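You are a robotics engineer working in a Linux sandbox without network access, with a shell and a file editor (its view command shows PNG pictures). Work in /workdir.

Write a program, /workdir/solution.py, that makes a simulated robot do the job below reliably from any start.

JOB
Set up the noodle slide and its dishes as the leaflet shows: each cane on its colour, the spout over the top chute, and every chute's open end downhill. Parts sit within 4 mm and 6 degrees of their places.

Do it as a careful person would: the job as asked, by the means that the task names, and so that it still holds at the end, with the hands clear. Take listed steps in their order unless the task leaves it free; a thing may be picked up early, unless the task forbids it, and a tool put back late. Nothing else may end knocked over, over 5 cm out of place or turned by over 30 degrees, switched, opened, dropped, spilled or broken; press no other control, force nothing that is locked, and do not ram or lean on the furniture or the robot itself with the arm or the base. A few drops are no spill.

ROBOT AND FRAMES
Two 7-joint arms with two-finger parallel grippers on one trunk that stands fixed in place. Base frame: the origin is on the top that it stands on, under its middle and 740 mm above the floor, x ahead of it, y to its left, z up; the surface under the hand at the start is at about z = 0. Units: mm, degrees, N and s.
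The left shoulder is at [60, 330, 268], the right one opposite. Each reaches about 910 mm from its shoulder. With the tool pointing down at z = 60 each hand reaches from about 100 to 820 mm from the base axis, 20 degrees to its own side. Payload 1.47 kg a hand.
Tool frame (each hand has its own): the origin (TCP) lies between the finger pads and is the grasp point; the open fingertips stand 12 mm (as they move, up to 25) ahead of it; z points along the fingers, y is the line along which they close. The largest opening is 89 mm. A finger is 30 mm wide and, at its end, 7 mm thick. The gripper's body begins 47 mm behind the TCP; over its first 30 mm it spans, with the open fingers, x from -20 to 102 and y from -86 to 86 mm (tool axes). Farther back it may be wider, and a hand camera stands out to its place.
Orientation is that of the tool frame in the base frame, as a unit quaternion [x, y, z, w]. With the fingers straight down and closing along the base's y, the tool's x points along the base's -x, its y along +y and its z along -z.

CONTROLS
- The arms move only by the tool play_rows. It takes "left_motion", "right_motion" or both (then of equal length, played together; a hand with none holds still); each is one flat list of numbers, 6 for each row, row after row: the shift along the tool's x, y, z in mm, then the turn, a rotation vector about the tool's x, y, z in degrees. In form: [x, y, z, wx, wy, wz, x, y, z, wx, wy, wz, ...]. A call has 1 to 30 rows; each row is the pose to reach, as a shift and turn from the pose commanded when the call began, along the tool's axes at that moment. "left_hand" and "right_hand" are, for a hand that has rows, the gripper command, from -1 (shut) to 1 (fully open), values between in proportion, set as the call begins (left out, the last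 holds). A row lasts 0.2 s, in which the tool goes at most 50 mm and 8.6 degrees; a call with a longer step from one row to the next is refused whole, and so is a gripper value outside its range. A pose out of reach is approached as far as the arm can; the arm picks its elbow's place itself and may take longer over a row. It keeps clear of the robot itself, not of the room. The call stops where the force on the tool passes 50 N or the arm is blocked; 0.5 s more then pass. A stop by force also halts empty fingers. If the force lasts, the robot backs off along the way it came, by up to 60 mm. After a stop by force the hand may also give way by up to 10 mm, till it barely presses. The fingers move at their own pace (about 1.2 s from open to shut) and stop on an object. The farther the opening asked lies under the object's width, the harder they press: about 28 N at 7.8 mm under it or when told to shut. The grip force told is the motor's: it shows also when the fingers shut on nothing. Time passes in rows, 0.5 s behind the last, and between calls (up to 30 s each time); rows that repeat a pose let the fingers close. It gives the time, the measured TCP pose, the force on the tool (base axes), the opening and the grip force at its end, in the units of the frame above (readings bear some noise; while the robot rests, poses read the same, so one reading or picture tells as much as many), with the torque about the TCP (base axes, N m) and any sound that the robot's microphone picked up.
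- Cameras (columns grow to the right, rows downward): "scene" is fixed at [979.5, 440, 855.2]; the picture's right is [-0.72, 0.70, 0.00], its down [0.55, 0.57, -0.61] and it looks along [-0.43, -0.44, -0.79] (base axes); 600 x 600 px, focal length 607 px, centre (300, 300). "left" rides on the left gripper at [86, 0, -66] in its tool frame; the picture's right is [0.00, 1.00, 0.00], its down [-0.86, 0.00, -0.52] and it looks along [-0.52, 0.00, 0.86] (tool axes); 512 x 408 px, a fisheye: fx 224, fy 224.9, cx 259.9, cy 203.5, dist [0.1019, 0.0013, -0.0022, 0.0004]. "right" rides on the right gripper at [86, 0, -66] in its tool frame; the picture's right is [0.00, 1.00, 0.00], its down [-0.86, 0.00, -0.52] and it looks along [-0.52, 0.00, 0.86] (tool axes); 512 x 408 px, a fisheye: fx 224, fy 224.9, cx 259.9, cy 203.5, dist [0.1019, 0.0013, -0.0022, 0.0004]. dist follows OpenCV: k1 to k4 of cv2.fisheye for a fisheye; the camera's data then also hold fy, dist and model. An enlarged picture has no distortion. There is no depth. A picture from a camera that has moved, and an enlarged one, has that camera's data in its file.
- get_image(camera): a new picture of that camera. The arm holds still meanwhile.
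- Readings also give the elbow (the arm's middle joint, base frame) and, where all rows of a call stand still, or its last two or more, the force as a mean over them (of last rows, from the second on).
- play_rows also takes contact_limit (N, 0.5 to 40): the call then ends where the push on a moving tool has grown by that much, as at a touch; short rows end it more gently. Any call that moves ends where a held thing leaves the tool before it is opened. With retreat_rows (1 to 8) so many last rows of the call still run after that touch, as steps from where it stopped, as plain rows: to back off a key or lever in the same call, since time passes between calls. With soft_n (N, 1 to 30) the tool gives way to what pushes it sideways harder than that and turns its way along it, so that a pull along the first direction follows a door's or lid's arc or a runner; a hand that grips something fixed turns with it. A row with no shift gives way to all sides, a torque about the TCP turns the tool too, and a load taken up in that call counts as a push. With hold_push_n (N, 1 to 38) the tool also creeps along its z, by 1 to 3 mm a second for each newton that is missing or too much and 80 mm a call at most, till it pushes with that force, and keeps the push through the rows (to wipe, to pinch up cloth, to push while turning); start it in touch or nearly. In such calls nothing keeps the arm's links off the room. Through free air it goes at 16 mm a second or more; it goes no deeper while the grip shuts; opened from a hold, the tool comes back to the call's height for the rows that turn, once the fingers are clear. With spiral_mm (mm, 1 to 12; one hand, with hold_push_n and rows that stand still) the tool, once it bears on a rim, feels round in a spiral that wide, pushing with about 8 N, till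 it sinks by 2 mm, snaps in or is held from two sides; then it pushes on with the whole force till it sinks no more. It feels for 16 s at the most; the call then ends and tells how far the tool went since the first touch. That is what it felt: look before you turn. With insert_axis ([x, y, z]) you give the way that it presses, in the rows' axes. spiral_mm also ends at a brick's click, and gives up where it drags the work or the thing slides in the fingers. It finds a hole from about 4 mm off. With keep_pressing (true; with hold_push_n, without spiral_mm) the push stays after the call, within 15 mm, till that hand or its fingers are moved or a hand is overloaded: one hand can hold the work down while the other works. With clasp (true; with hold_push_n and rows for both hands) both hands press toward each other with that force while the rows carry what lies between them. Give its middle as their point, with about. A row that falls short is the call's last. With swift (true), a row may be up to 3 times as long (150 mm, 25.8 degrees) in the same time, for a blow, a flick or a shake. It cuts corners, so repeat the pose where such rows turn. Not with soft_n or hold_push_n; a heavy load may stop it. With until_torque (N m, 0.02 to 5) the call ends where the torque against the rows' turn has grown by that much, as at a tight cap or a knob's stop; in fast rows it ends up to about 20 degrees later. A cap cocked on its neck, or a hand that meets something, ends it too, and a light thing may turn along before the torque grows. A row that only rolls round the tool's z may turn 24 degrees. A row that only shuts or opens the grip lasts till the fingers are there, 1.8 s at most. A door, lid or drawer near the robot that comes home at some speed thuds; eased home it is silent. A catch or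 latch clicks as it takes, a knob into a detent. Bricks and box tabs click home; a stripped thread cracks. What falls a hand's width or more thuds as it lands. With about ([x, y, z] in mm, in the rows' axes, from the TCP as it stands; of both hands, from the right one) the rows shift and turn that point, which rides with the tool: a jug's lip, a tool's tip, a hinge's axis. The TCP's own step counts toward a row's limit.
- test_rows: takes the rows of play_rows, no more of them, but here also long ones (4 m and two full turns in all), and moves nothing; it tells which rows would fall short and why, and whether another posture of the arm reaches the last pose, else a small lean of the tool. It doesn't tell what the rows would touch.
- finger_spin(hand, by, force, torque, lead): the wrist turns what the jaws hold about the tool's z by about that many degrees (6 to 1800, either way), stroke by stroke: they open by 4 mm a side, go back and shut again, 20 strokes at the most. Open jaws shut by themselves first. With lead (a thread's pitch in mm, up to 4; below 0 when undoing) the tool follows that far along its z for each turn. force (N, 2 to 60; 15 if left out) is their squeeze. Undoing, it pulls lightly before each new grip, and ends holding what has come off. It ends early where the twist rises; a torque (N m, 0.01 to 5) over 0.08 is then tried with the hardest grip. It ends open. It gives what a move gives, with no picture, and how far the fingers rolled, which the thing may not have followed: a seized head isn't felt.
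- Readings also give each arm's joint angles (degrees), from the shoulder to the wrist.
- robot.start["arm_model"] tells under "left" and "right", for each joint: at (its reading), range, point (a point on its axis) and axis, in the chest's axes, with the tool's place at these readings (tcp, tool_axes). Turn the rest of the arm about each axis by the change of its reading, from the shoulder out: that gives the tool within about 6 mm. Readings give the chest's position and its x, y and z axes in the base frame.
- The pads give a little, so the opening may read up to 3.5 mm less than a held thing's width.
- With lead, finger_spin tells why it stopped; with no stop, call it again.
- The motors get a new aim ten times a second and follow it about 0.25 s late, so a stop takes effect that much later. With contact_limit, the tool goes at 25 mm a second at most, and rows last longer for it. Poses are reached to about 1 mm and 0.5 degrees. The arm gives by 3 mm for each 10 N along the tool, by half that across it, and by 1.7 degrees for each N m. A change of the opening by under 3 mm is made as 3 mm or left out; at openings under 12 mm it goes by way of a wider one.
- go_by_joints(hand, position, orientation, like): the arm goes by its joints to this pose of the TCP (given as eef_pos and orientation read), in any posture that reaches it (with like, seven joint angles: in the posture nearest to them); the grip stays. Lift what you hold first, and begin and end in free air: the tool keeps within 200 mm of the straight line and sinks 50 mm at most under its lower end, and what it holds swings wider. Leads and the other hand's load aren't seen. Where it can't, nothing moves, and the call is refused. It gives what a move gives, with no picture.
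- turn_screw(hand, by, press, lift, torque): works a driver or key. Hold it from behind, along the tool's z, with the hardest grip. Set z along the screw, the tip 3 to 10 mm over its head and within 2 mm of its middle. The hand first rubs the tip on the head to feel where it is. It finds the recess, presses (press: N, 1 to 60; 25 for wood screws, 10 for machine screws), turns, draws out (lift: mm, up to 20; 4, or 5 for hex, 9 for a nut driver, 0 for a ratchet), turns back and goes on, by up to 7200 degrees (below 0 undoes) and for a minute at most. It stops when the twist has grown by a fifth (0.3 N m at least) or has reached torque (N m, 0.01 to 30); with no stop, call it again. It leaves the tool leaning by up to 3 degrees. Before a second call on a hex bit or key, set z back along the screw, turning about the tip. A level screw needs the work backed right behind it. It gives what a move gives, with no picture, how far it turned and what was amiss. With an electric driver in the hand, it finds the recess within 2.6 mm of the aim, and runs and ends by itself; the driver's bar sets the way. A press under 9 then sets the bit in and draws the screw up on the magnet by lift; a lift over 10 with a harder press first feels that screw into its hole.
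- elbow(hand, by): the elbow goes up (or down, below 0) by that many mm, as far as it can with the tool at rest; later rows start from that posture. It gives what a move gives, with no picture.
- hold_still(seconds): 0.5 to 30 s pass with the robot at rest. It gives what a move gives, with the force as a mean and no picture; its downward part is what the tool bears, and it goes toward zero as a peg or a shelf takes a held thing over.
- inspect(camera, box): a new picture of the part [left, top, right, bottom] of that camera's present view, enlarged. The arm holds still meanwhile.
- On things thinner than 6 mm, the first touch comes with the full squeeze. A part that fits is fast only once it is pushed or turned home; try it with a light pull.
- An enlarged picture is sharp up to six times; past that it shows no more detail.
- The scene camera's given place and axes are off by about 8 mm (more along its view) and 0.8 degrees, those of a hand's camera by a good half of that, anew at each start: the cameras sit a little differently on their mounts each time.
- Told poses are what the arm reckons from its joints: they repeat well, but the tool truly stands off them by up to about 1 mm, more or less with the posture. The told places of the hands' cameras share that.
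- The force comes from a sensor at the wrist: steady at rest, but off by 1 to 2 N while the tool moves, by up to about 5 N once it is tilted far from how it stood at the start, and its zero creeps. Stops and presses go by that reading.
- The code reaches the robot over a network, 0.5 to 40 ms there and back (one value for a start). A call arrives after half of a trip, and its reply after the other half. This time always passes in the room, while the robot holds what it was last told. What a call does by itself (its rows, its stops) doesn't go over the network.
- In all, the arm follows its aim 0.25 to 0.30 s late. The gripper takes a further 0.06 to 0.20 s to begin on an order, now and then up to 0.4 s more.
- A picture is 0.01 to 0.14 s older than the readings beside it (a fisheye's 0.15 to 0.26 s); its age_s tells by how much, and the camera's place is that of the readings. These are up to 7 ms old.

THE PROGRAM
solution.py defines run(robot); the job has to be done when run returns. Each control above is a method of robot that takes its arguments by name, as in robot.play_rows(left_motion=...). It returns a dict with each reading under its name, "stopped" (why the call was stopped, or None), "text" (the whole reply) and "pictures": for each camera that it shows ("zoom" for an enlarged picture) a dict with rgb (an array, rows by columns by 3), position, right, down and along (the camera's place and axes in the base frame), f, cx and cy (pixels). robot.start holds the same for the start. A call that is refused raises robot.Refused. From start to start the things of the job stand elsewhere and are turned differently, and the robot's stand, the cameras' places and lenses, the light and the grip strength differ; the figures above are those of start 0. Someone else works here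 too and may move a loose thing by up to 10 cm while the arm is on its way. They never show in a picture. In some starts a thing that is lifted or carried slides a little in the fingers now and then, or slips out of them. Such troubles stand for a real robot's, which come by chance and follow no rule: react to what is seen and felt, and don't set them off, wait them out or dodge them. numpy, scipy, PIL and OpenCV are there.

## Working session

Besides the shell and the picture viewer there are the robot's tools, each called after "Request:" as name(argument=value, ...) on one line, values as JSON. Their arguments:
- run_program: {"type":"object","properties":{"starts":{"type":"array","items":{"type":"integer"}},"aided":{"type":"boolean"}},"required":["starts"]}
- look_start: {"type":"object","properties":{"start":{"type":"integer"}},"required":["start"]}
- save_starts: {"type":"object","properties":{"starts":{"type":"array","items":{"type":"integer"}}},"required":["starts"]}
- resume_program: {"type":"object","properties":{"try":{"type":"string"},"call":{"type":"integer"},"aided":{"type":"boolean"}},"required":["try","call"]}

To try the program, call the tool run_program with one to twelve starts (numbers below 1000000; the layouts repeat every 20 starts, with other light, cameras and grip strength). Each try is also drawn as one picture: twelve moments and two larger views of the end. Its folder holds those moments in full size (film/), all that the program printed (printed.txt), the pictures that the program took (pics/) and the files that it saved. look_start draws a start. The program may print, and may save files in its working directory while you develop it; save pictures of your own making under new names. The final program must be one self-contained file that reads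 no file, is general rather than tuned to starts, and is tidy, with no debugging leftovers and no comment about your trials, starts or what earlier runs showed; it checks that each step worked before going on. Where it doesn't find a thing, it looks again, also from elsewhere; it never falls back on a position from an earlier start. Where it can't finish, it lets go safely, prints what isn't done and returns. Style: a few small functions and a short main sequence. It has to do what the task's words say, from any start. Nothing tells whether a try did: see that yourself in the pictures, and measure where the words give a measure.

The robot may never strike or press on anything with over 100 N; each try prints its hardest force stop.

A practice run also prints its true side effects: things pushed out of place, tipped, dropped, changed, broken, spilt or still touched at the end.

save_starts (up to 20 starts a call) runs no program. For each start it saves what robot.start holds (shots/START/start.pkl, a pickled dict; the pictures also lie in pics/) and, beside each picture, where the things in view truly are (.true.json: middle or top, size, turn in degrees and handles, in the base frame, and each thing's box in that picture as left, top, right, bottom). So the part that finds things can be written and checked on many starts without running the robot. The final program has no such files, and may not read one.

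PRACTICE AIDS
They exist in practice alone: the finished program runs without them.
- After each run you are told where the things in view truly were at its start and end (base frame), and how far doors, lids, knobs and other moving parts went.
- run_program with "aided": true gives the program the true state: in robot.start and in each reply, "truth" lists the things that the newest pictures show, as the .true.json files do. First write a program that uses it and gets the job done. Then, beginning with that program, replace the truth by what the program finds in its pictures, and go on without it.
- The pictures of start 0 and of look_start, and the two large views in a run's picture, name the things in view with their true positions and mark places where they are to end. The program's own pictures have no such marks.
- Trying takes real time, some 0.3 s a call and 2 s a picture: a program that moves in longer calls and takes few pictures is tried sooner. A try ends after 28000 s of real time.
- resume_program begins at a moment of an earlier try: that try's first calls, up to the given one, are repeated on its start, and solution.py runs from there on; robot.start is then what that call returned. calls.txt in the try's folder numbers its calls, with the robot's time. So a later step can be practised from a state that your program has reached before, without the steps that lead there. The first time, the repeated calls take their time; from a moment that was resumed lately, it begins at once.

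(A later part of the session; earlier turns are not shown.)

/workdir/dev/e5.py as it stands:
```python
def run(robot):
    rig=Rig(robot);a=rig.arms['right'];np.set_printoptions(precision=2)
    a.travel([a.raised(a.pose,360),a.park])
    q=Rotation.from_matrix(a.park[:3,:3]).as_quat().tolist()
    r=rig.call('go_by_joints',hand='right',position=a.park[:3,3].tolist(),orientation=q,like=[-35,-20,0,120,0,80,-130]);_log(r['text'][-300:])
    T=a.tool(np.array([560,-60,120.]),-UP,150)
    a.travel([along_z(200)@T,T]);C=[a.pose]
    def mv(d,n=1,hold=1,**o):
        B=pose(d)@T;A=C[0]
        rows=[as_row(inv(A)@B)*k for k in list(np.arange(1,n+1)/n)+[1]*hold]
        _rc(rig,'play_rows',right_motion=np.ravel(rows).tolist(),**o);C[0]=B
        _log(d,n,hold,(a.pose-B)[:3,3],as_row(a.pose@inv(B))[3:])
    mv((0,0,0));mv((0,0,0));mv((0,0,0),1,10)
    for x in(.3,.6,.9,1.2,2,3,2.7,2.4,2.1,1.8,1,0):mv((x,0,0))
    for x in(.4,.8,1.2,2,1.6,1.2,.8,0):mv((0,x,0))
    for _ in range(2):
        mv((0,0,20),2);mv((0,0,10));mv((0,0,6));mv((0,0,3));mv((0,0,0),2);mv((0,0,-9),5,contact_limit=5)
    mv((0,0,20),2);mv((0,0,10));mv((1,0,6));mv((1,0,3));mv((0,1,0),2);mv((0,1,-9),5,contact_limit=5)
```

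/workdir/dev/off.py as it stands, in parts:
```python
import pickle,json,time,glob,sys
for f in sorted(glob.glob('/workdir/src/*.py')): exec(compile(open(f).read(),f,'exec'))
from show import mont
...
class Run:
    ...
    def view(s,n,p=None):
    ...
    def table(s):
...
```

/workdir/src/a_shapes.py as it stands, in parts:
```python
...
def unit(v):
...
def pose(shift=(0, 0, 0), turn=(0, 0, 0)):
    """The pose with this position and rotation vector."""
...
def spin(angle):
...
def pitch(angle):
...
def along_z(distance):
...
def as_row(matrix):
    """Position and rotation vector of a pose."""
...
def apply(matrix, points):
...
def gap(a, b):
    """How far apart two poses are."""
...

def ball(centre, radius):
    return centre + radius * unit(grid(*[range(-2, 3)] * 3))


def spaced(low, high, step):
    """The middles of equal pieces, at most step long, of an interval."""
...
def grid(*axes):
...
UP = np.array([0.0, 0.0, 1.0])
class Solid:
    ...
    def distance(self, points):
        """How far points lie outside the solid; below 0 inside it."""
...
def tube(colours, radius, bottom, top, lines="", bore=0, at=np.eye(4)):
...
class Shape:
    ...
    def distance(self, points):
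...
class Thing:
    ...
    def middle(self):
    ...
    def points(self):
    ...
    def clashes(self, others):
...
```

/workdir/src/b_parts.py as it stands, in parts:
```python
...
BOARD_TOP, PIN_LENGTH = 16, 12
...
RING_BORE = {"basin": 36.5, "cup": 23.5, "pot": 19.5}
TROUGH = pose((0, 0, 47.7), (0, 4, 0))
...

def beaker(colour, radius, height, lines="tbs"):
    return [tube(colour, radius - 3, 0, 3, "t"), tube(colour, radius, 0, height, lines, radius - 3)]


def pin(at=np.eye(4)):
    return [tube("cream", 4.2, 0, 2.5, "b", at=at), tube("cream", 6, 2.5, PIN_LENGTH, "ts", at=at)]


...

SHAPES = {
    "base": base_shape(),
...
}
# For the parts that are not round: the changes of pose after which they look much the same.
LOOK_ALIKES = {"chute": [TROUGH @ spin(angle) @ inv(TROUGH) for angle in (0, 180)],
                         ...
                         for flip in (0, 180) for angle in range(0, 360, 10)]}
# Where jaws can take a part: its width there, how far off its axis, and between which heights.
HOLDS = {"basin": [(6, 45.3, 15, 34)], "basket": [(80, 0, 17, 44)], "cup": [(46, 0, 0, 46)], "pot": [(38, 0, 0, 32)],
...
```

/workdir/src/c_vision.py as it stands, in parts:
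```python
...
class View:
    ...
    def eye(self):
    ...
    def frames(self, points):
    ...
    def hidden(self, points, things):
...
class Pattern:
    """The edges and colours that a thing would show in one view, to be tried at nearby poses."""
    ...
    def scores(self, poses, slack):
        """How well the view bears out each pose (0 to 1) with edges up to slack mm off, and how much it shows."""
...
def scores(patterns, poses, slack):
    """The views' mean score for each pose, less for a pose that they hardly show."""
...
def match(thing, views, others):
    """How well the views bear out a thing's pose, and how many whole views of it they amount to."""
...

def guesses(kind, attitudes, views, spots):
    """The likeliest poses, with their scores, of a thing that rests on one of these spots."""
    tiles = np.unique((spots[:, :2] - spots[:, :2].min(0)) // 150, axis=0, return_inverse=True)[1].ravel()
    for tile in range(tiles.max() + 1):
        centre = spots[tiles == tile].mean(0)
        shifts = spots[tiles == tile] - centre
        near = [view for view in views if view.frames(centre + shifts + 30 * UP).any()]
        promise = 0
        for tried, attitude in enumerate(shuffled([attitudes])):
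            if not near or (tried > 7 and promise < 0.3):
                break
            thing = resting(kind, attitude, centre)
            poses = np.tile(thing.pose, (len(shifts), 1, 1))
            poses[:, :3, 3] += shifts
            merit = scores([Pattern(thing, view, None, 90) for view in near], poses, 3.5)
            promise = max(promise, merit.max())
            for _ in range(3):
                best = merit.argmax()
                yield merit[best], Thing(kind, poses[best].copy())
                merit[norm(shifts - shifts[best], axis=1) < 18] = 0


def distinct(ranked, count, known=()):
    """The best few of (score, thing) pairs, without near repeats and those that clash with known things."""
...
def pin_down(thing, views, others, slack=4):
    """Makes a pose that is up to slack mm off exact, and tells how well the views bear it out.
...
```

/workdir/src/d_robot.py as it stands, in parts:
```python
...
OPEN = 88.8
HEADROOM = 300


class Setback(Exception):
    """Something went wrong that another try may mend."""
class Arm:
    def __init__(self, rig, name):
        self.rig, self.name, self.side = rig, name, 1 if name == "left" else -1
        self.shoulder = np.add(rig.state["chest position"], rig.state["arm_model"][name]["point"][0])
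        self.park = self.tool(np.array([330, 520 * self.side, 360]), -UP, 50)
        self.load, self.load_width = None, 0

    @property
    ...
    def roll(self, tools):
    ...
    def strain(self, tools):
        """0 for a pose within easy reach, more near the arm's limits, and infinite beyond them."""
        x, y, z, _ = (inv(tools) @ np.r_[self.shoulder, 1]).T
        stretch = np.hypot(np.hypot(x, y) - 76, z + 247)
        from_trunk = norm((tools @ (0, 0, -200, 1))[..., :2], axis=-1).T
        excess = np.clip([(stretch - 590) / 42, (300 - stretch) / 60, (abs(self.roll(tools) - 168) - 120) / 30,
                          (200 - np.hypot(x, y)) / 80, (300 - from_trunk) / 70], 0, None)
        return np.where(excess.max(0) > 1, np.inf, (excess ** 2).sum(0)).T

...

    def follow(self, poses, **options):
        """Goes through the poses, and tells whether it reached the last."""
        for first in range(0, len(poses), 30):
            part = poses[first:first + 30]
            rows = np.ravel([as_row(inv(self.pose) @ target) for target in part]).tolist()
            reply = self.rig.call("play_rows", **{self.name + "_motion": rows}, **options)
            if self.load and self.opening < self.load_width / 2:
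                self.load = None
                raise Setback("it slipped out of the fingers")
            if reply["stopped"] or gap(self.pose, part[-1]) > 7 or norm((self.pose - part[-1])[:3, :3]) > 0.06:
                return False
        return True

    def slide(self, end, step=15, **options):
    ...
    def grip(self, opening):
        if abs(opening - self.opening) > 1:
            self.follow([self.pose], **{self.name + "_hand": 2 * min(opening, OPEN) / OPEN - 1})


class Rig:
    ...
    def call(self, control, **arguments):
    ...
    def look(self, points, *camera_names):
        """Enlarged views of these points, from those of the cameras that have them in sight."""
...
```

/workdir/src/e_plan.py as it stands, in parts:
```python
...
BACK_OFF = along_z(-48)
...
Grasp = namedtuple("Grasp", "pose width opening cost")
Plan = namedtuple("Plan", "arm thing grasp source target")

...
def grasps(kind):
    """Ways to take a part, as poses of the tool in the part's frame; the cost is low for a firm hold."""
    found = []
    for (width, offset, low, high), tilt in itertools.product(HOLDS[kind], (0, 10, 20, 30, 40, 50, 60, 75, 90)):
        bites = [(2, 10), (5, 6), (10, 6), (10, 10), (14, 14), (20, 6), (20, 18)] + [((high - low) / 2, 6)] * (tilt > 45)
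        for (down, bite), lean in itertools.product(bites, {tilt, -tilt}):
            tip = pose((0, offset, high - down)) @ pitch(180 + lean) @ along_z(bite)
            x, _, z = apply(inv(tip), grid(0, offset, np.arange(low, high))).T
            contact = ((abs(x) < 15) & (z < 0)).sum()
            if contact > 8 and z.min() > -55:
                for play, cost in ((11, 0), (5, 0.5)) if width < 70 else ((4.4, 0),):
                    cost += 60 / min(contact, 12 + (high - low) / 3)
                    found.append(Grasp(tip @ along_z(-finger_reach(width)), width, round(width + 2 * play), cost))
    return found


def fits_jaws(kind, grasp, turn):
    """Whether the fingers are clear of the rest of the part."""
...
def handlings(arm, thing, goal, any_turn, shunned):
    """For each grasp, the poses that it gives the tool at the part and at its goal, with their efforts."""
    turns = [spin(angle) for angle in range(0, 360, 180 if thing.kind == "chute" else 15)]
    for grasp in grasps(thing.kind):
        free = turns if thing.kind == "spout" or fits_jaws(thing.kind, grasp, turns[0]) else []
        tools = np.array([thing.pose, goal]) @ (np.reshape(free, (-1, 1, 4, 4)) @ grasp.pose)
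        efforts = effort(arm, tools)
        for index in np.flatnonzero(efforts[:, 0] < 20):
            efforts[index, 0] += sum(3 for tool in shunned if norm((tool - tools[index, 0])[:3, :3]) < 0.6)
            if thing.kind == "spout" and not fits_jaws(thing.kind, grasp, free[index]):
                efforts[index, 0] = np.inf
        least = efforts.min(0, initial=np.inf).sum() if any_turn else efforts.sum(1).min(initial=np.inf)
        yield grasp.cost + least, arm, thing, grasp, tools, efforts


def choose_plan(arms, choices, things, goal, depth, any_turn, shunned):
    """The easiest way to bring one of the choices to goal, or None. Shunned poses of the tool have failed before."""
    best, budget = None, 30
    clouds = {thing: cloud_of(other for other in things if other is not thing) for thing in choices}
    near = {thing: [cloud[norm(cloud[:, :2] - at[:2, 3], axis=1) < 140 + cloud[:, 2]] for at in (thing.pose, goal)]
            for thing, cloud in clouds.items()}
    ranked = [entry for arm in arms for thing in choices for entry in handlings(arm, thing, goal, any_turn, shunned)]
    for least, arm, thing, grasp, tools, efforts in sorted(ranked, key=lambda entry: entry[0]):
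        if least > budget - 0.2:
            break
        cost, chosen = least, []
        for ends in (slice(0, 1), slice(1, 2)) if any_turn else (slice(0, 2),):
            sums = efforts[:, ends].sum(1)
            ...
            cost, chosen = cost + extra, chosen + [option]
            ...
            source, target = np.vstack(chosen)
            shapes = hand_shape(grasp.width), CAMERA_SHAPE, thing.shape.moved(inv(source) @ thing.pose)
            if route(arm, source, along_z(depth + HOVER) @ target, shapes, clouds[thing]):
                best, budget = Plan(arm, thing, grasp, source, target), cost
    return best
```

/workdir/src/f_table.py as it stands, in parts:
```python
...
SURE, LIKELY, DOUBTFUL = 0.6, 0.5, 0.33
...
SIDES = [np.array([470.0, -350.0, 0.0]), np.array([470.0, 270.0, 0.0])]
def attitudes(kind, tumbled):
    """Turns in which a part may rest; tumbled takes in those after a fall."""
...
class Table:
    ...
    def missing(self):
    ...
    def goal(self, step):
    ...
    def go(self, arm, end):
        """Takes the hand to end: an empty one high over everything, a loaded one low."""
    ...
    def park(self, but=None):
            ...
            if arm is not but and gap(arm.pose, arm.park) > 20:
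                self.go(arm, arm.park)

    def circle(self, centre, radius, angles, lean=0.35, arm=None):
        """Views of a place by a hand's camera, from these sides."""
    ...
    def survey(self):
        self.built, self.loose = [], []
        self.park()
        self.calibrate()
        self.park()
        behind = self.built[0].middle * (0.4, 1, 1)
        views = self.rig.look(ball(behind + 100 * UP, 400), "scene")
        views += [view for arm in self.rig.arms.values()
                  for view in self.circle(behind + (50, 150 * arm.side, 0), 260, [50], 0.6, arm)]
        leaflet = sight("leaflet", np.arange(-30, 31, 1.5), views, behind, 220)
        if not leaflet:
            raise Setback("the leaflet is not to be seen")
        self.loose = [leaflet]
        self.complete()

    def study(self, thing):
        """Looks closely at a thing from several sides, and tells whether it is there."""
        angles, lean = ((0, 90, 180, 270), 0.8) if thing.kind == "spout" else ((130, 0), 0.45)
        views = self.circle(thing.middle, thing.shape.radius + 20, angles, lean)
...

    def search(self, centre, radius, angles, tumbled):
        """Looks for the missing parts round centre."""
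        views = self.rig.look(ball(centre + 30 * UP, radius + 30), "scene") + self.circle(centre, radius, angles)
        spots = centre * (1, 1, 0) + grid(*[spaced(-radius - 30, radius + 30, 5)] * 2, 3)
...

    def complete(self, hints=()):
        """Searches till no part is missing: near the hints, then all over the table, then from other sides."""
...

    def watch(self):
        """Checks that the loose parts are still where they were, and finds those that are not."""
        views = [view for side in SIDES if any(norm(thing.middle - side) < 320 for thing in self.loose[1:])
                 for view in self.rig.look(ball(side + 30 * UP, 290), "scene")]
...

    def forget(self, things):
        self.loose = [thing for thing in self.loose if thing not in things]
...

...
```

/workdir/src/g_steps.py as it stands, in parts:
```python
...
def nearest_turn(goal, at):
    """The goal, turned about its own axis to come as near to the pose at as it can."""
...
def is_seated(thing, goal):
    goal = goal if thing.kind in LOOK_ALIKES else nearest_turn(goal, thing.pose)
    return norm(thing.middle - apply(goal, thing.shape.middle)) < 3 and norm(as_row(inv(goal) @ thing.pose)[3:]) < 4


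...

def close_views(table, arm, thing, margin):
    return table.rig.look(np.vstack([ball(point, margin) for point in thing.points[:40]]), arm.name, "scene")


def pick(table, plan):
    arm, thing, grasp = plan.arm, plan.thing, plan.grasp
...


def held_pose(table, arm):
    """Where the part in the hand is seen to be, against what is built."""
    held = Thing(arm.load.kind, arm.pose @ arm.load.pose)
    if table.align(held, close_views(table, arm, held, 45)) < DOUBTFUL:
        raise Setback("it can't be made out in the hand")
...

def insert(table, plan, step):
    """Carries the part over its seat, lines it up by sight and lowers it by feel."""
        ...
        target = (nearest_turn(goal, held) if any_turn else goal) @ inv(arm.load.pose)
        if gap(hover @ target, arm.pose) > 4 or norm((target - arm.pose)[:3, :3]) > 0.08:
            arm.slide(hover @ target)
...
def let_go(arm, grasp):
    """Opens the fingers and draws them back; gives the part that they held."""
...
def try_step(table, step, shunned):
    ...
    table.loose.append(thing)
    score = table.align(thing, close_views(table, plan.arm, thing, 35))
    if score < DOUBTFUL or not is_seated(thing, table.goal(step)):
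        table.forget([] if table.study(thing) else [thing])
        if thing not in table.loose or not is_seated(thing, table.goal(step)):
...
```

```bash
cd /workdir && cat > dev/ed.py <<'E'
def rep(f,*pairs):
    import glob
    p=glob.glob(f'/workdir/src/{f}_*.py')[0] if len(f)==1 else '/workdir/'+f;s=open(p).read()
    for a,b in zip(pairs[::2],pairs[1::2]):
        if isinstance(a,tuple):
            i=s.index(a[0]);j=s.index(a[1],i+1) if a[1] else len(s);s=s[:i]+b+s[j:]
        else:
            assert a in s,(f,a);s=s.replace(a,b)
    open(p,'w').write(s)
E
./py - <<'E'
from ed import rep
rep('b',('def beaker','def pin('),'''def beaker(colour, radius, height, lines="ts"):
    return [tube(colour, radius, 0, 3, "bs"), tube(colour, radius - 3, 1, 3, "t"),
            tube(colour, radius, 3, height, lines, radius - 3)]


''',('# For the parts that are not round','# Where jaws'),'''# The parts whose turn about their own axis matters.
KEYED = ("chute", "spout")
# The changes of pose after which a part looks much the same.
LOOK_ALIKES = {"chute": [TROUGH @ spin(angle) @ inv(TROUGH) for angle in (0, 180)],
               "spout": [end @ spin(angle) for end in either_way_up(35) for angle in range(0, 360, 10)],
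               "cup": either_way_up(23), "pot": either_way_up(16)}
''','''SHAPES = {''','''def either_way_up(middle):
    return [np.eye(4), along_z(2 * middle) @ pitch(180)]


SHAPES = {''')
rep('c','def guesses(kind, attitudes, views, spots):','def guesses(kind, attitudes, views, spots, known=()):',
('        near = [view for view in views if view.frames(centre','        promise = 0'),'''        probes = spots[tiles == tile] + min(SHAPES[kind].middle[2], 40) * UP
        shown = {view: view.frames(probes) & ~view.hidden(probes, [*known, *view.robot_parts]) for view in views}
        near = [view for view in views if shown[view].any()]
''','''            merit = scores([Pattern(thing, view, None, 90) for view in near], poses, 3.5)
''','''            patterns = [Pattern(thing, view, None, 90) for view in near]
            for pattern in patterns:
                pattern.share = 0.2 + 0.8 * shown[pattern.view]
            merit = scores(patterns, poses, 3.5)
''')
rep('d','HEADROOM = 300\n','HEADROOM = 300\nREST_POSTURE = [-32, -28, 0, 122, 0, 86, -130]\n',
'        self.load, self.load_width = None, 0\n','        self.aim, self.load, self.load_width = self.pose, None, 0\n',
('        from_trunk =','        return np.where(excess'),'''        wrist = (tools @ (0, 0, -200, 1)).T
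        excess = np.clip([(stretch - 590) / 42, (300 - stretch) / 60, (abs(self.roll(tools) - 168) - 120) / 30,
                          (200 - np.hypot(x, y)) / 80, (300 - np.hypot(*wrist[:2])) / 70, (200 - wrist[0]) / 60], 0, None)
''','''            rows = np.ravel([as_row(inv(self.pose) @ target) for target in part]).tolist()
            reply = self.rig.call("play_rows", **{self.name + "_motion": rows}, **options)
''','''            drift = as_row(inv(self.aim) @ self.pose)
            drift *= 0.4 if norm(drift) < 1.5 else 1
            into = inv(self.aim @ pose(drift[:3], drift[3:]))
            rows = np.ravel([as_row(into @ target) for target in part]).tolist()
            reply = self.rig.call("play_rows", **{self.name + "_motion": rows}, **options)
            self.aim = part[-1]
''','''            self.follow([self.pose], **{self.name + "_hand": 2 * min(opening, OPEN) / OPEN - 1})
''','''            self.rig.call("play_rows", **{self.name + "_motion": [0] * 6,
                                          self.name + "_hand": 2 * min(opening, OPEN) / OPEN - 1})

    def unwind(self):
        """Brings the parked arm back to its rest posture, from which long series of moves lead it away."""
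        if abs(np.subtract(self.rig.state[self.name + "_joint angles"], REST_POSTURE)).max() > 40:
            self.rig.call("go_by_joints", hand=self.name, position=self.park[:3, 3].tolist(), like=REST_POSTURE,
                          orientation=Rotation.from_matrix(self.park[:3, :3]).as_quat().tolist())
''','''    def follow(self, poses, **options):
        """Goes through the poses, and tells whether it reached the last."""''','''    def follow(self, poses, **options):
        """Goes through the poses, and tells whether it reached the last.

        Rows count from the arm's aim, about which the measured pose scatters a little.
        """''')
rep('e','cost += 60 / min(contact, 12 + (high - low) / 3)','cost += 60 / min(contact, 12 + (high - low) / 3) + tilt * offset / 250',
'"arm thing grasp source target"','"arm thing at grasp source target"',
'    for grasp in grasps(thing.kind):\n','''    ends = either_way_up(thing.shape.middle[2]) if "cane" in thing.kind else [np.eye(4)]
    for at, grasp in itertools.product(thing.pose @ ends, grasps(thing.kind)):
''','''        free = turns if thing.kind == "spout" or fits_jaws(thing.kind, grasp, turns[0]) else []
        tools = np.array([thing.pose, goal]) @ (np.reshape(free, (-1, 1, 4, 4)) @ grasp.pose)
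''','''        tools = np.array([at, goal]) @ turns[:, None] @ grasp.pose
''','turns = [spin(angle) for angle in range(0, 360, 180 if thing.kind == "chute" else 15)]','turns = np.array([spin(angle) for angle in range(0, 360, 180 if thing.kind == "chute" else 15)])',
'free[index]','turns[index]','arm, thing, grasp, tools, efforts','arm, thing, at, grasp, tools, efforts','inv(source) @ thing.pose','inv(source) @ at','Plan(arm, thing, grasp','Plan(arm, thing, at, grasp',
'    return found\n','    return [grasp for grasp in found if fits_jaws(kind, grasp, np.eye(4))]\n')
rep('f','kind in LOOK_ALIKES','kind in KEYED','''                self.go(arm, arm.park)
''','''                self.go(arm, arm.park)
                arm.unwind()
''','if thing.kind == "spout" else ((130','if thing.lean > 15 else ((130',
('        views = self.rig.look(ball(centre + 30 * UP, radius + 30)','    def complete'),'''        self.park()
        views = self.rig.look(ball(centre + 30 * UP, radius + 30), "scene") + self.circle(centre, radius, angles)
        spots = centre * (1, 1, 0) + grid(*[spaced(-radius - 30, radius + 30, 5)] * 2, 3)
        spots[self.built[0].shape.distance(apply(inv(self.built[0].pose), spots)) < 0, 2] += BOARD_TOP
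        for kinds in ([kind for kind in self.missing if kind not in KEYED], self.missing):
            found = [thing for kind in kinds if self.missing[kind] for thing in distinct(
                guesses(kind, attitudes(kind, tumbled), views, spots, self.things), self.missing[kind] + 3, self.things)]
            for thing in sorted(found, key=lambda thing: -pin_down(thing, views, self.things)):
                if self.missing[thing.kind] and not thing.clashes(self.things) and self.confirm(thing, views):
                    self.loose.append(thing)

    def confirm(self, thing, views):
        score, shown = match(thing, views, self.things)
        return (score > SURE and shown > 2.5 and thing.lean < 15) or (score > 0.45 and self.study(thing))

''','''        views = [view for side in SIDES''','''        self.park()
        views = [view for side in SIDES''')
rep('g','in LOOK_ALIKES','in KEYED',('def pick(','def held_pose'),'''def sighted(table, plan, *camera_names):
    """The pose in which the hand, close to the part, sees it; None if it is not about where the plan has it."""
    seen = Thing(plan.thing.kind, plan.at)
    views = table.rig.look(around(seen, 25), *camera_names)
    score = pin_down(seen, views, [thing for thing in table.things if thing is not plan.thing], 3)
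    at = seen.pose if seen.kind in KEYED else nearest_turn(seen.pose, plan.at)
    source = at @ inv(plan.at) @ plan.source
    return at if score > DOUBTFUL and is_near(source, plan.source, 6, 12) else None


def pick(table, plan):
    arm, thing, grasp = plan.arm, plan.thing, plan.grasp
    arm.grip(grasp.opening)
    table.go(arm, plan.source @ BACK_OFF)
    at = sighted(table, plan, arm.name, "scene")
    if at is None:
        table.recheck(thing)
        raise Setback("it was not where it had been seen")
    source = at @ inv(plan.at) @ plan.source
    arm.slide(source @ BACK_OFF)
    between_fingers = arm.slide(source, 5, contact_limit=4) and sighted(table, plan, arm.name) is not None
    if between_fingers:
        arm.grip(0)
    if not between_fingers or not max(grasp.width - 5, 1) < arm.opening < grasp.width + 3:
        let_go(arm, grasp)
        table.recheck(thing)
        raise Setback("the fingers did not get hold of it")
    table.loose.remove(thing)
    arm.load, arm.load_width = Thing(thing.kind, inv(source) @ at), arm.opening
    arm.slide(along_z(24) @ arm.pose, 6)


''',('def close_views','def sighted'),'''def around(thing, margin):
    return np.vstack([ball(point, margin) for point in thing.points[:40]])


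''','close_views(table, arm, held, 45)','table.rig.look(around(held, 45), arm.name, "scene")','close_views(table, plan.arm, thing, 35)','table.rig.look(around(thing, 35), plan.arm.name, "scene")',
'table.forget([] if table.study(thing) else [thing])','table.recheck(thing)',
'if gap(hover @ target, arm.pose) > 4 or norm((target - arm.pose)[:3, :3]) > 0.08:','if not is_near(hover @ target, arm.pose, 4, 3.5):',
'''        for _ in range(2):
            arm.slide(along_z(step.depth + 3) @ target)
        arm.slide(along_z(-1.5) @ target, 2, contact_limit=5)
''','''        if step.kind == "basin":
            hook_in(arm, target, goal)
        else:
            arm.slide(along_z(step.depth + 3) @ target)
        arm.slide(along_z(-1.5) @ target, 2, contact_limit=5)
''','def insert(','''def hook_in(arm, target, goal):
    """Sets the basin's far edge against the inside of its ring and levels it there; held by its wall, it would tip."""
    away = unit((goal - target)[:3, 3] * (1, 1, 0))
    edge = goal[:3, 3] + RING_BORE["basin"] * away
    over, *inside = (pose(edge + out * away + height * UP, tilt * np.cross(UP, away)) @ pose(-edge) @ target
                     for out, height, tilt in ((-4, 10, 6), (-4, 6, 6), (-3, 3, 6), (-1, 2.5, 6), (1, 2, 6),
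                                               (1.3, 2, 4.5), (1.3, 2, 3), (1.3, 2, 1.5), (1, 2, 0), (0, 2, 0)))
    arm.slide(over)
    arm.follow(inside, contact_limit=12)


def insert(''')
rep('a','def ball(','''def is_near(a, b, distance, angle):
    return gap(a, b) < distance and norm(as_row(inv(a) @ b)[3:]) < angle


def ball(''')
rep('d','gap(self.pose, part[-1]) > 7 or norm((self.pose - part[-1])[:3, :3]) > 0.06','not is_near(self.pose, part[-1], 7, 2.5)')
rep('f','    def forget(','''    def recheck(self, thing):
        self.forget([] if self.study(thing) else [thing])

    def forget(''')
E
./build
```

```text
1402 solution.py
```

Request:
run_program(starts=[0,1,2,3], aided=true)

```text
start 0: the program ran to its end; ended at 1113 s after 511 calls; force stops 0; side effects: none; picture: runs/011_start0/film.png
truly, at the start (base frame, mm): noodle slide base middle [533.0, -40.0, 18.0], turned -7.0 degrees; basin middle [640.0, -245.0, 23.0], turned 107.0 degrees; draining basket middle [602.0, -401.0, 28.0], turned -180.0 degrees; dipping cup middle [545.0, -235.0, 29.0], turned 90.0 degrees; dipping cup middle [501.0, -321.0, 29.0], turned -79.0 degrees; ginger pot middle [495.0, -389.0, 22.0], turned -31.0 degrees; pot lid middle [421.0, -398.0, 20.0], turned -10.0 degrees; yellow banded cane middle [379.0, 249.0, 25.0], turned -75.0 degrees; yellow banded cane middle [483.0, 188.0, 31.0], turned -50.0 degrees; bamboo chute middle [675.0, 275.0, 36.0], turned 90.0 degrees; blue banded cane middle [435.0, 129.0, 48.0], turned -161.0 degrees; blue banded cane middle [475.0, 295.0, 54.0], turned 90.0 degrees; bamboo chute middle [607.0, 275.0, 36.0], turned 90.0 degrees; red banded cane middle [430.0, 335.0, 76.0], turned 90.0 degrees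; red banded cane middle [475.0, 375.0, 76.0], turned 90.0 degrees; bamboo chute middle [539.0, 275.0, 36.0], turned 90.0 degrees
truly, at the end (base frame, mm): noodle slide base middle [523.0, -45.0, 18.0], turned -9.0 degrees; basin middle [438.0, -94.0, 33.0], turned -4.0 degrees; draining basket middle [438.0, -93.0, 42.0], turned 51.0 degrees; dipping cup middle [500.0, -22.0, 39.0], turned 7.0 degrees; dipping cup middle [565.0, -52.0, 39.0], turned 173.0 degrees; ginger pot middle [432.0, -3.0, 32.0], turned 142.0 degrees; pot lid middle [432.0, -3.0, 55.0], turned 78.0 degrees; yellow banded cane middle [603.0, -125.0, 41.0], turned 2.0 degrees; yellow banded cane middle [633.0, -131.0, 27.0], turned -51.0 degrees; bamboo chute middle [675.0, 275.0, 36.0], turned 90.0 degrees; blue banded cane middle [435.0, 129.0, 48.0], turned -161.0 degrees; blue banded cane middle [475.0, 295.0, 54.0], turned 90.0 degrees; bamboo chute middle [607.0, 275.0, 36.0], turned 90.0 degrees; red banded cane middle [430.0, 335.0, 76.0], turned 90.0 degrees; red banded cane middle [475.0, 375.0, 76.0], turned 90.0 degrees; bamboo chute middle [539.0, 275.0, 36.0], turned 90.0 degrees
pot: the fingers did not get hold of it
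pot: it does not sit right
pot: it does not sit right
pot: it does not go into its seat
pot: it was not where it had been seen
yellow cane: it does not sit right
yellow cane: it does not go into its seat
yellow cane: the left arm did not get through
yellow cane: the right hand has no clear way
yellow cane: the right hand has no clear way
yellow cane: no hand can take it
yellow cane: no hand can take it
yellow cane: no hand can take it
yellow cane: no hand can take it
Not done: yellow cane, chute, blue cane, blue cane, chute, red cane, red cane, chute, white cane, spout

start 1: the program ran to its end; ended at 1463 s after 665 calls; force stops 0; side effects: none; picture: runs/011_start1/film.png
truly, at the start (base frame, mm): noodle slide base middle [598.0, -27.0, 18.0], turned 93.0 degrees; basin middle [650.0, -255.0, 23.0], turned 90.0 degrees; draining basket middle [670.0, -386.0, 28.0], turned 100.0 degrees; dipping cup middle [545.0, -235.0, 29.0], turned 90.0 degrees; dipping cup middle [562.0, -337.0, 29.0], turned 170.0 degrees; ginger pot middle [542.0, -415.0, 22.0], turned 52.0 degrees; pot lid middle [450.0, -395.0, 20.0], turned 90.0 degrees; yellow banded cane middle [415.0, 189.0, 31.0], turned -146.0 degrees; yellow banded cane middle [475.0, 215.0, 31.0], turned 90.0 degrees; bamboo chute middle [675.0, 275.0, 36.0], turned 90.0 degrees; blue banded cane middle [268.0, 276.0, 48.0], turned -68.0 degrees; blue banded cane middle [475.0, 295.0, 54.0], turned 90.0 degrees; bamboo chute middle [607.0, 275.0, 36.0], turned 90.0 degrees; red banded cane middle [430.0, 335.0, 76.0], turned 90.0 degrees; red banded cane middle [475.0, 375.0, 76.0], turned 90.0 degrees; bamboo chute middle [539.0, 275.0, 36.0], turned 90.0 degrees
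truly, at the end (base frame, mm): noodle slide base middle [599.0, -27.0, 18.0], turned 93.0 degrees; basin middle [663.0, -101.0, 33.0], turned 94.0 degrees; draining basket middle [664.0, -101.0, 42.0], turned 103.0 degrees; dipping cup middle [597.0, 14.0, 39.0], turned 92.0 degrees; dipping cup middle [580.0, -57.0, 39.0], turned -174.0 degrees; ginger pot middle [577.0, -126.0, 32.0], turned 69.0 degrees; pot lid middle [577.0, -126.0, 55.0], turned 4.0 degrees; yellow banded cane middle [672.0, 55.0, 41.0], turned -94.0 degrees; yellow banded cane middle [676.0, -25.0, 41.0], turned -19.0 degrees; bamboo chute middle [674.0, 15.0, 83.0], turned -87.0 degrees; blue banded cane middle [619.0, 76.0, 64.0], turned 70.0 degrees; blue banded cane middle [539.0, 72.0, 64.0], turned 70.0 degrees; bamboo chute middle [579.0, 74.0, 128.0], turned 3.0 degrees; red banded cane middle [516.0, 19.0, 86.0], turned -99.0 degrees; red banded cane middle [520.0, -61.0, 86.0], turned -100.0 degrees; bamboo chute middle [518.0, -21.0, 173.0], turned 93.0 degrees
survey: the right arm did not get through
survey: the right arm did not get through
chute: it does not go into its seat
spout: the fingers did not get hold of it
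spout: it does not sit right
spout: it was not where it had been seen
spout: it does not sit right
spout: it does not sit right
spout: the fingers did not get hold of it
Not done: spout

start 2: the program ran to its end; ended at 5006 s after 1428 calls; force stops 0; side effects: none; picture: runs/011_start2/film.png
truly, at the start (base frame, mm): noodle slide base middle [538.0, -10.0, 18.0], turned 86.0 degrees; basin middle [644.0, -247.0, 23.0], turned 91.0 degrees; draining basket middle [645.0, -367.0, 28.0], turned 91.0 degrees; dipping cup middle [539.0, -228.0, 29.0], turned 91.0 degrees; dipping cup middle [517.0, -307.0, 29.0], turned 130.0 degrees; ginger pot middle [476.0, -409.0, 22.0], turned 64.0 degrees; pot lid middle [413.0, -385.0, 20.0], turned 0.0 degrees; yellow banded cane middle [424.0, 235.0, 31.0], turned 118.0 degrees; yellow banded cane middle [493.0, 236.0, 31.0], turned -178.0 degrees; bamboo chute middle [675.0, 275.0, 36.0], turned 90.0 degrees; blue banded cane middle [332.0, 281.0, 48.0], turned 40.0 degrees; blue banded cane middle [475.0, 295.0, 54.0], turned 90.0 degrees; bamboo chute middle [607.0, 275.0, 36.0], turned 90.0 degrees; red banded cane middle [430.0, 335.0, 76.0], turned 90.0 degrees; red banded cane middle [475.0, 375.0, 76.0], turned 90.0 degrees; bamboo chute middle [539.0, 275.0, 36.0], turned 90.0 degrees
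truly, at the end (base frame, mm): noodle slide base middle [539.0, -10.0, 18.0], turned 86.0 degrees; basin middle [594.0, -92.0, 34.0], turned -80.0 degrees; draining basket middle [645.0, -367.0, 28.0], turned 91.0 degrees; dipping cup middle [539.0, -228.0, 29.0], turned 91.0 degrees; dipping cup middle [517.0, -307.0, 29.0], turned 130.0 degrees; ginger pot middle [476.0, -409.0, 22.0], turned 64.0 degrees; pot lid middle [413.0, -385.0, 20.0], turned 0.0 degrees; yellow banded cane middle [424.0, 235.0, 31.0], turned 118.0 degrees; yellow banded cane middle [493.0, 236.0, 31.0], turned -178.0 degrees; bamboo chute middle [675.0, 275.0, 36.0], turned 90.0 degrees; blue banded cane middle [332.0, 281.0, 48.0], turned 40.0 degrees; blue banded cane middle [475.0, 295.0, 54.0], turned 90.0 degrees; bamboo chute middle [607.0, 275.0, 36.0], turned 90.0 degrees; red banded cane middle [430.0, 335.0, 76.0], turned 90.0 degrees; red banded cane middle [475.0, 375.0, 76.0], turned 90.0 degrees; bamboo chute middle [539.0, 275.0, 36.0], turned 90.0 degrees
survey: the left hand has no clear way
survey: the left hand has no clear way
survey: the left hand has no clear way
survey: the left hand has no clear way
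basin: the left hand has no clear way
basket: the left hand has no clear way
basket: it is not to be found
basket: it is not to be found
basket: it is not to be found
basket: it is not to be found
basket: it is not to be found
Not done: basket, cup, cup, pot, lid, yellow cane, yellow cane, chute, blue cane, blue cane, chute, red cane, red cane, chute, white cane, spout

start 3: the program ran to its end; ended at 1119 s after 517 calls; force stops 0; side effects: none; picture: runs/011_start3/film.png
truly, at the start (base frame, mm): noodle slide base middle [570.0, -16.0, 18.0], turned 97.0 degrees; basin middle [650.0, -255.0, 23.0], turned 90.0 degrees; draining basket middle [647.0, -392.0, 28.0], turned 43.0 degrees; dipping cup middle [521.0, -247.0, 29.0], turned 107.0 degrees; dipping cup middle [545.0, -315.0, 29.0], turned 90.0 degrees; ginger pot middle [519.0, -383.0, 22.0], turned -126.0 degrees; pot lid middle [450.0, -395.0, 20.0], turned 90.0 degrees; yellow banded cane middle [428.0, 237.0, 31.0], turned 175.0 degrees; yellow banded cane middle [475.0, 215.0, 31.0], turned 90.0 degrees; bamboo chute middle [675.0, 275.0, 36.0], turned 90.0 degrees; blue banded cane middle [318.0, 286.0, 48.0], turned -88.0 degrees; blue banded cane middle [475.0, 295.0, 54.0], turned 90.0 degrees; bamboo chute middle [607.0, 275.0, 36.0], turned 90.0 degrees; red banded cane middle [430.0, 335.0, 76.0], turned 90.0 degrees; red banded cane middle [475.0, 375.0, 76.0], turned 90.0 degrees; bamboo chute middle [539.0, 275.0, 36.0], turned 90.0 degrees
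truly, at the end (base frame, mm): noodle slide base middle [570.0, -16.0, 18.0], turned 97.0 degrees; basin middle [640.0, -86.0, 33.0], turned -180.0 degrees; draining basket middle [640.0, -85.0, 42.0], turned -158.0 degrees; dipping cup middle [554.0, -45.0, 39.0], turned 115.0 degrees; dipping cup middle [566.0, 26.0, 39.0], turned 110.0 degrees; ginger pot middle [554.0, -116.0, 32.0], turned -4.0 degrees; pot lid middle [555.0, -115.0, 55.0], turned -141.0 degrees; yellow banded cane middle [647.0, -9.0, 41.0], turned -160.0 degrees; yellow banded cane middle [638.0, 71.0, 41.0], turned 139.0 degrees; bamboo chute middle [643.0, 31.0, 83.0], turned -83.0 degrees; blue banded cane middle [584.0, 89.0, 64.0], turned 100.0 degrees; blue banded cane middle [504.0, 80.0, 64.0], turned 178.0 degrees; bamboo chute middle [634.0, 274.0, 25.0], turned 89.0 degrees; red banded cane middle [494.0, -54.0, 86.0], turned 178.0 degrees; red banded cane middle [401.0, 69.0, 11.0], turned -179.0 degrees; bamboo chute middle [544.0, 84.0, 128.0], turned 6.0 degrees
yellow cane: it was not where it had been seen
chute: it slipped out of the fingers
chute: the fingers did not get hold of it
chute: it slipped out of the fingers
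red cane: it slipped out of the fingers
red cane: no hand can take it
red cane: no hand can take it
red cane: no hand can take it
red cane: no hand can take it
red cane: no hand can take it
red cane: no hand can take it
Not done: red cane, chute, white cane, spout
```

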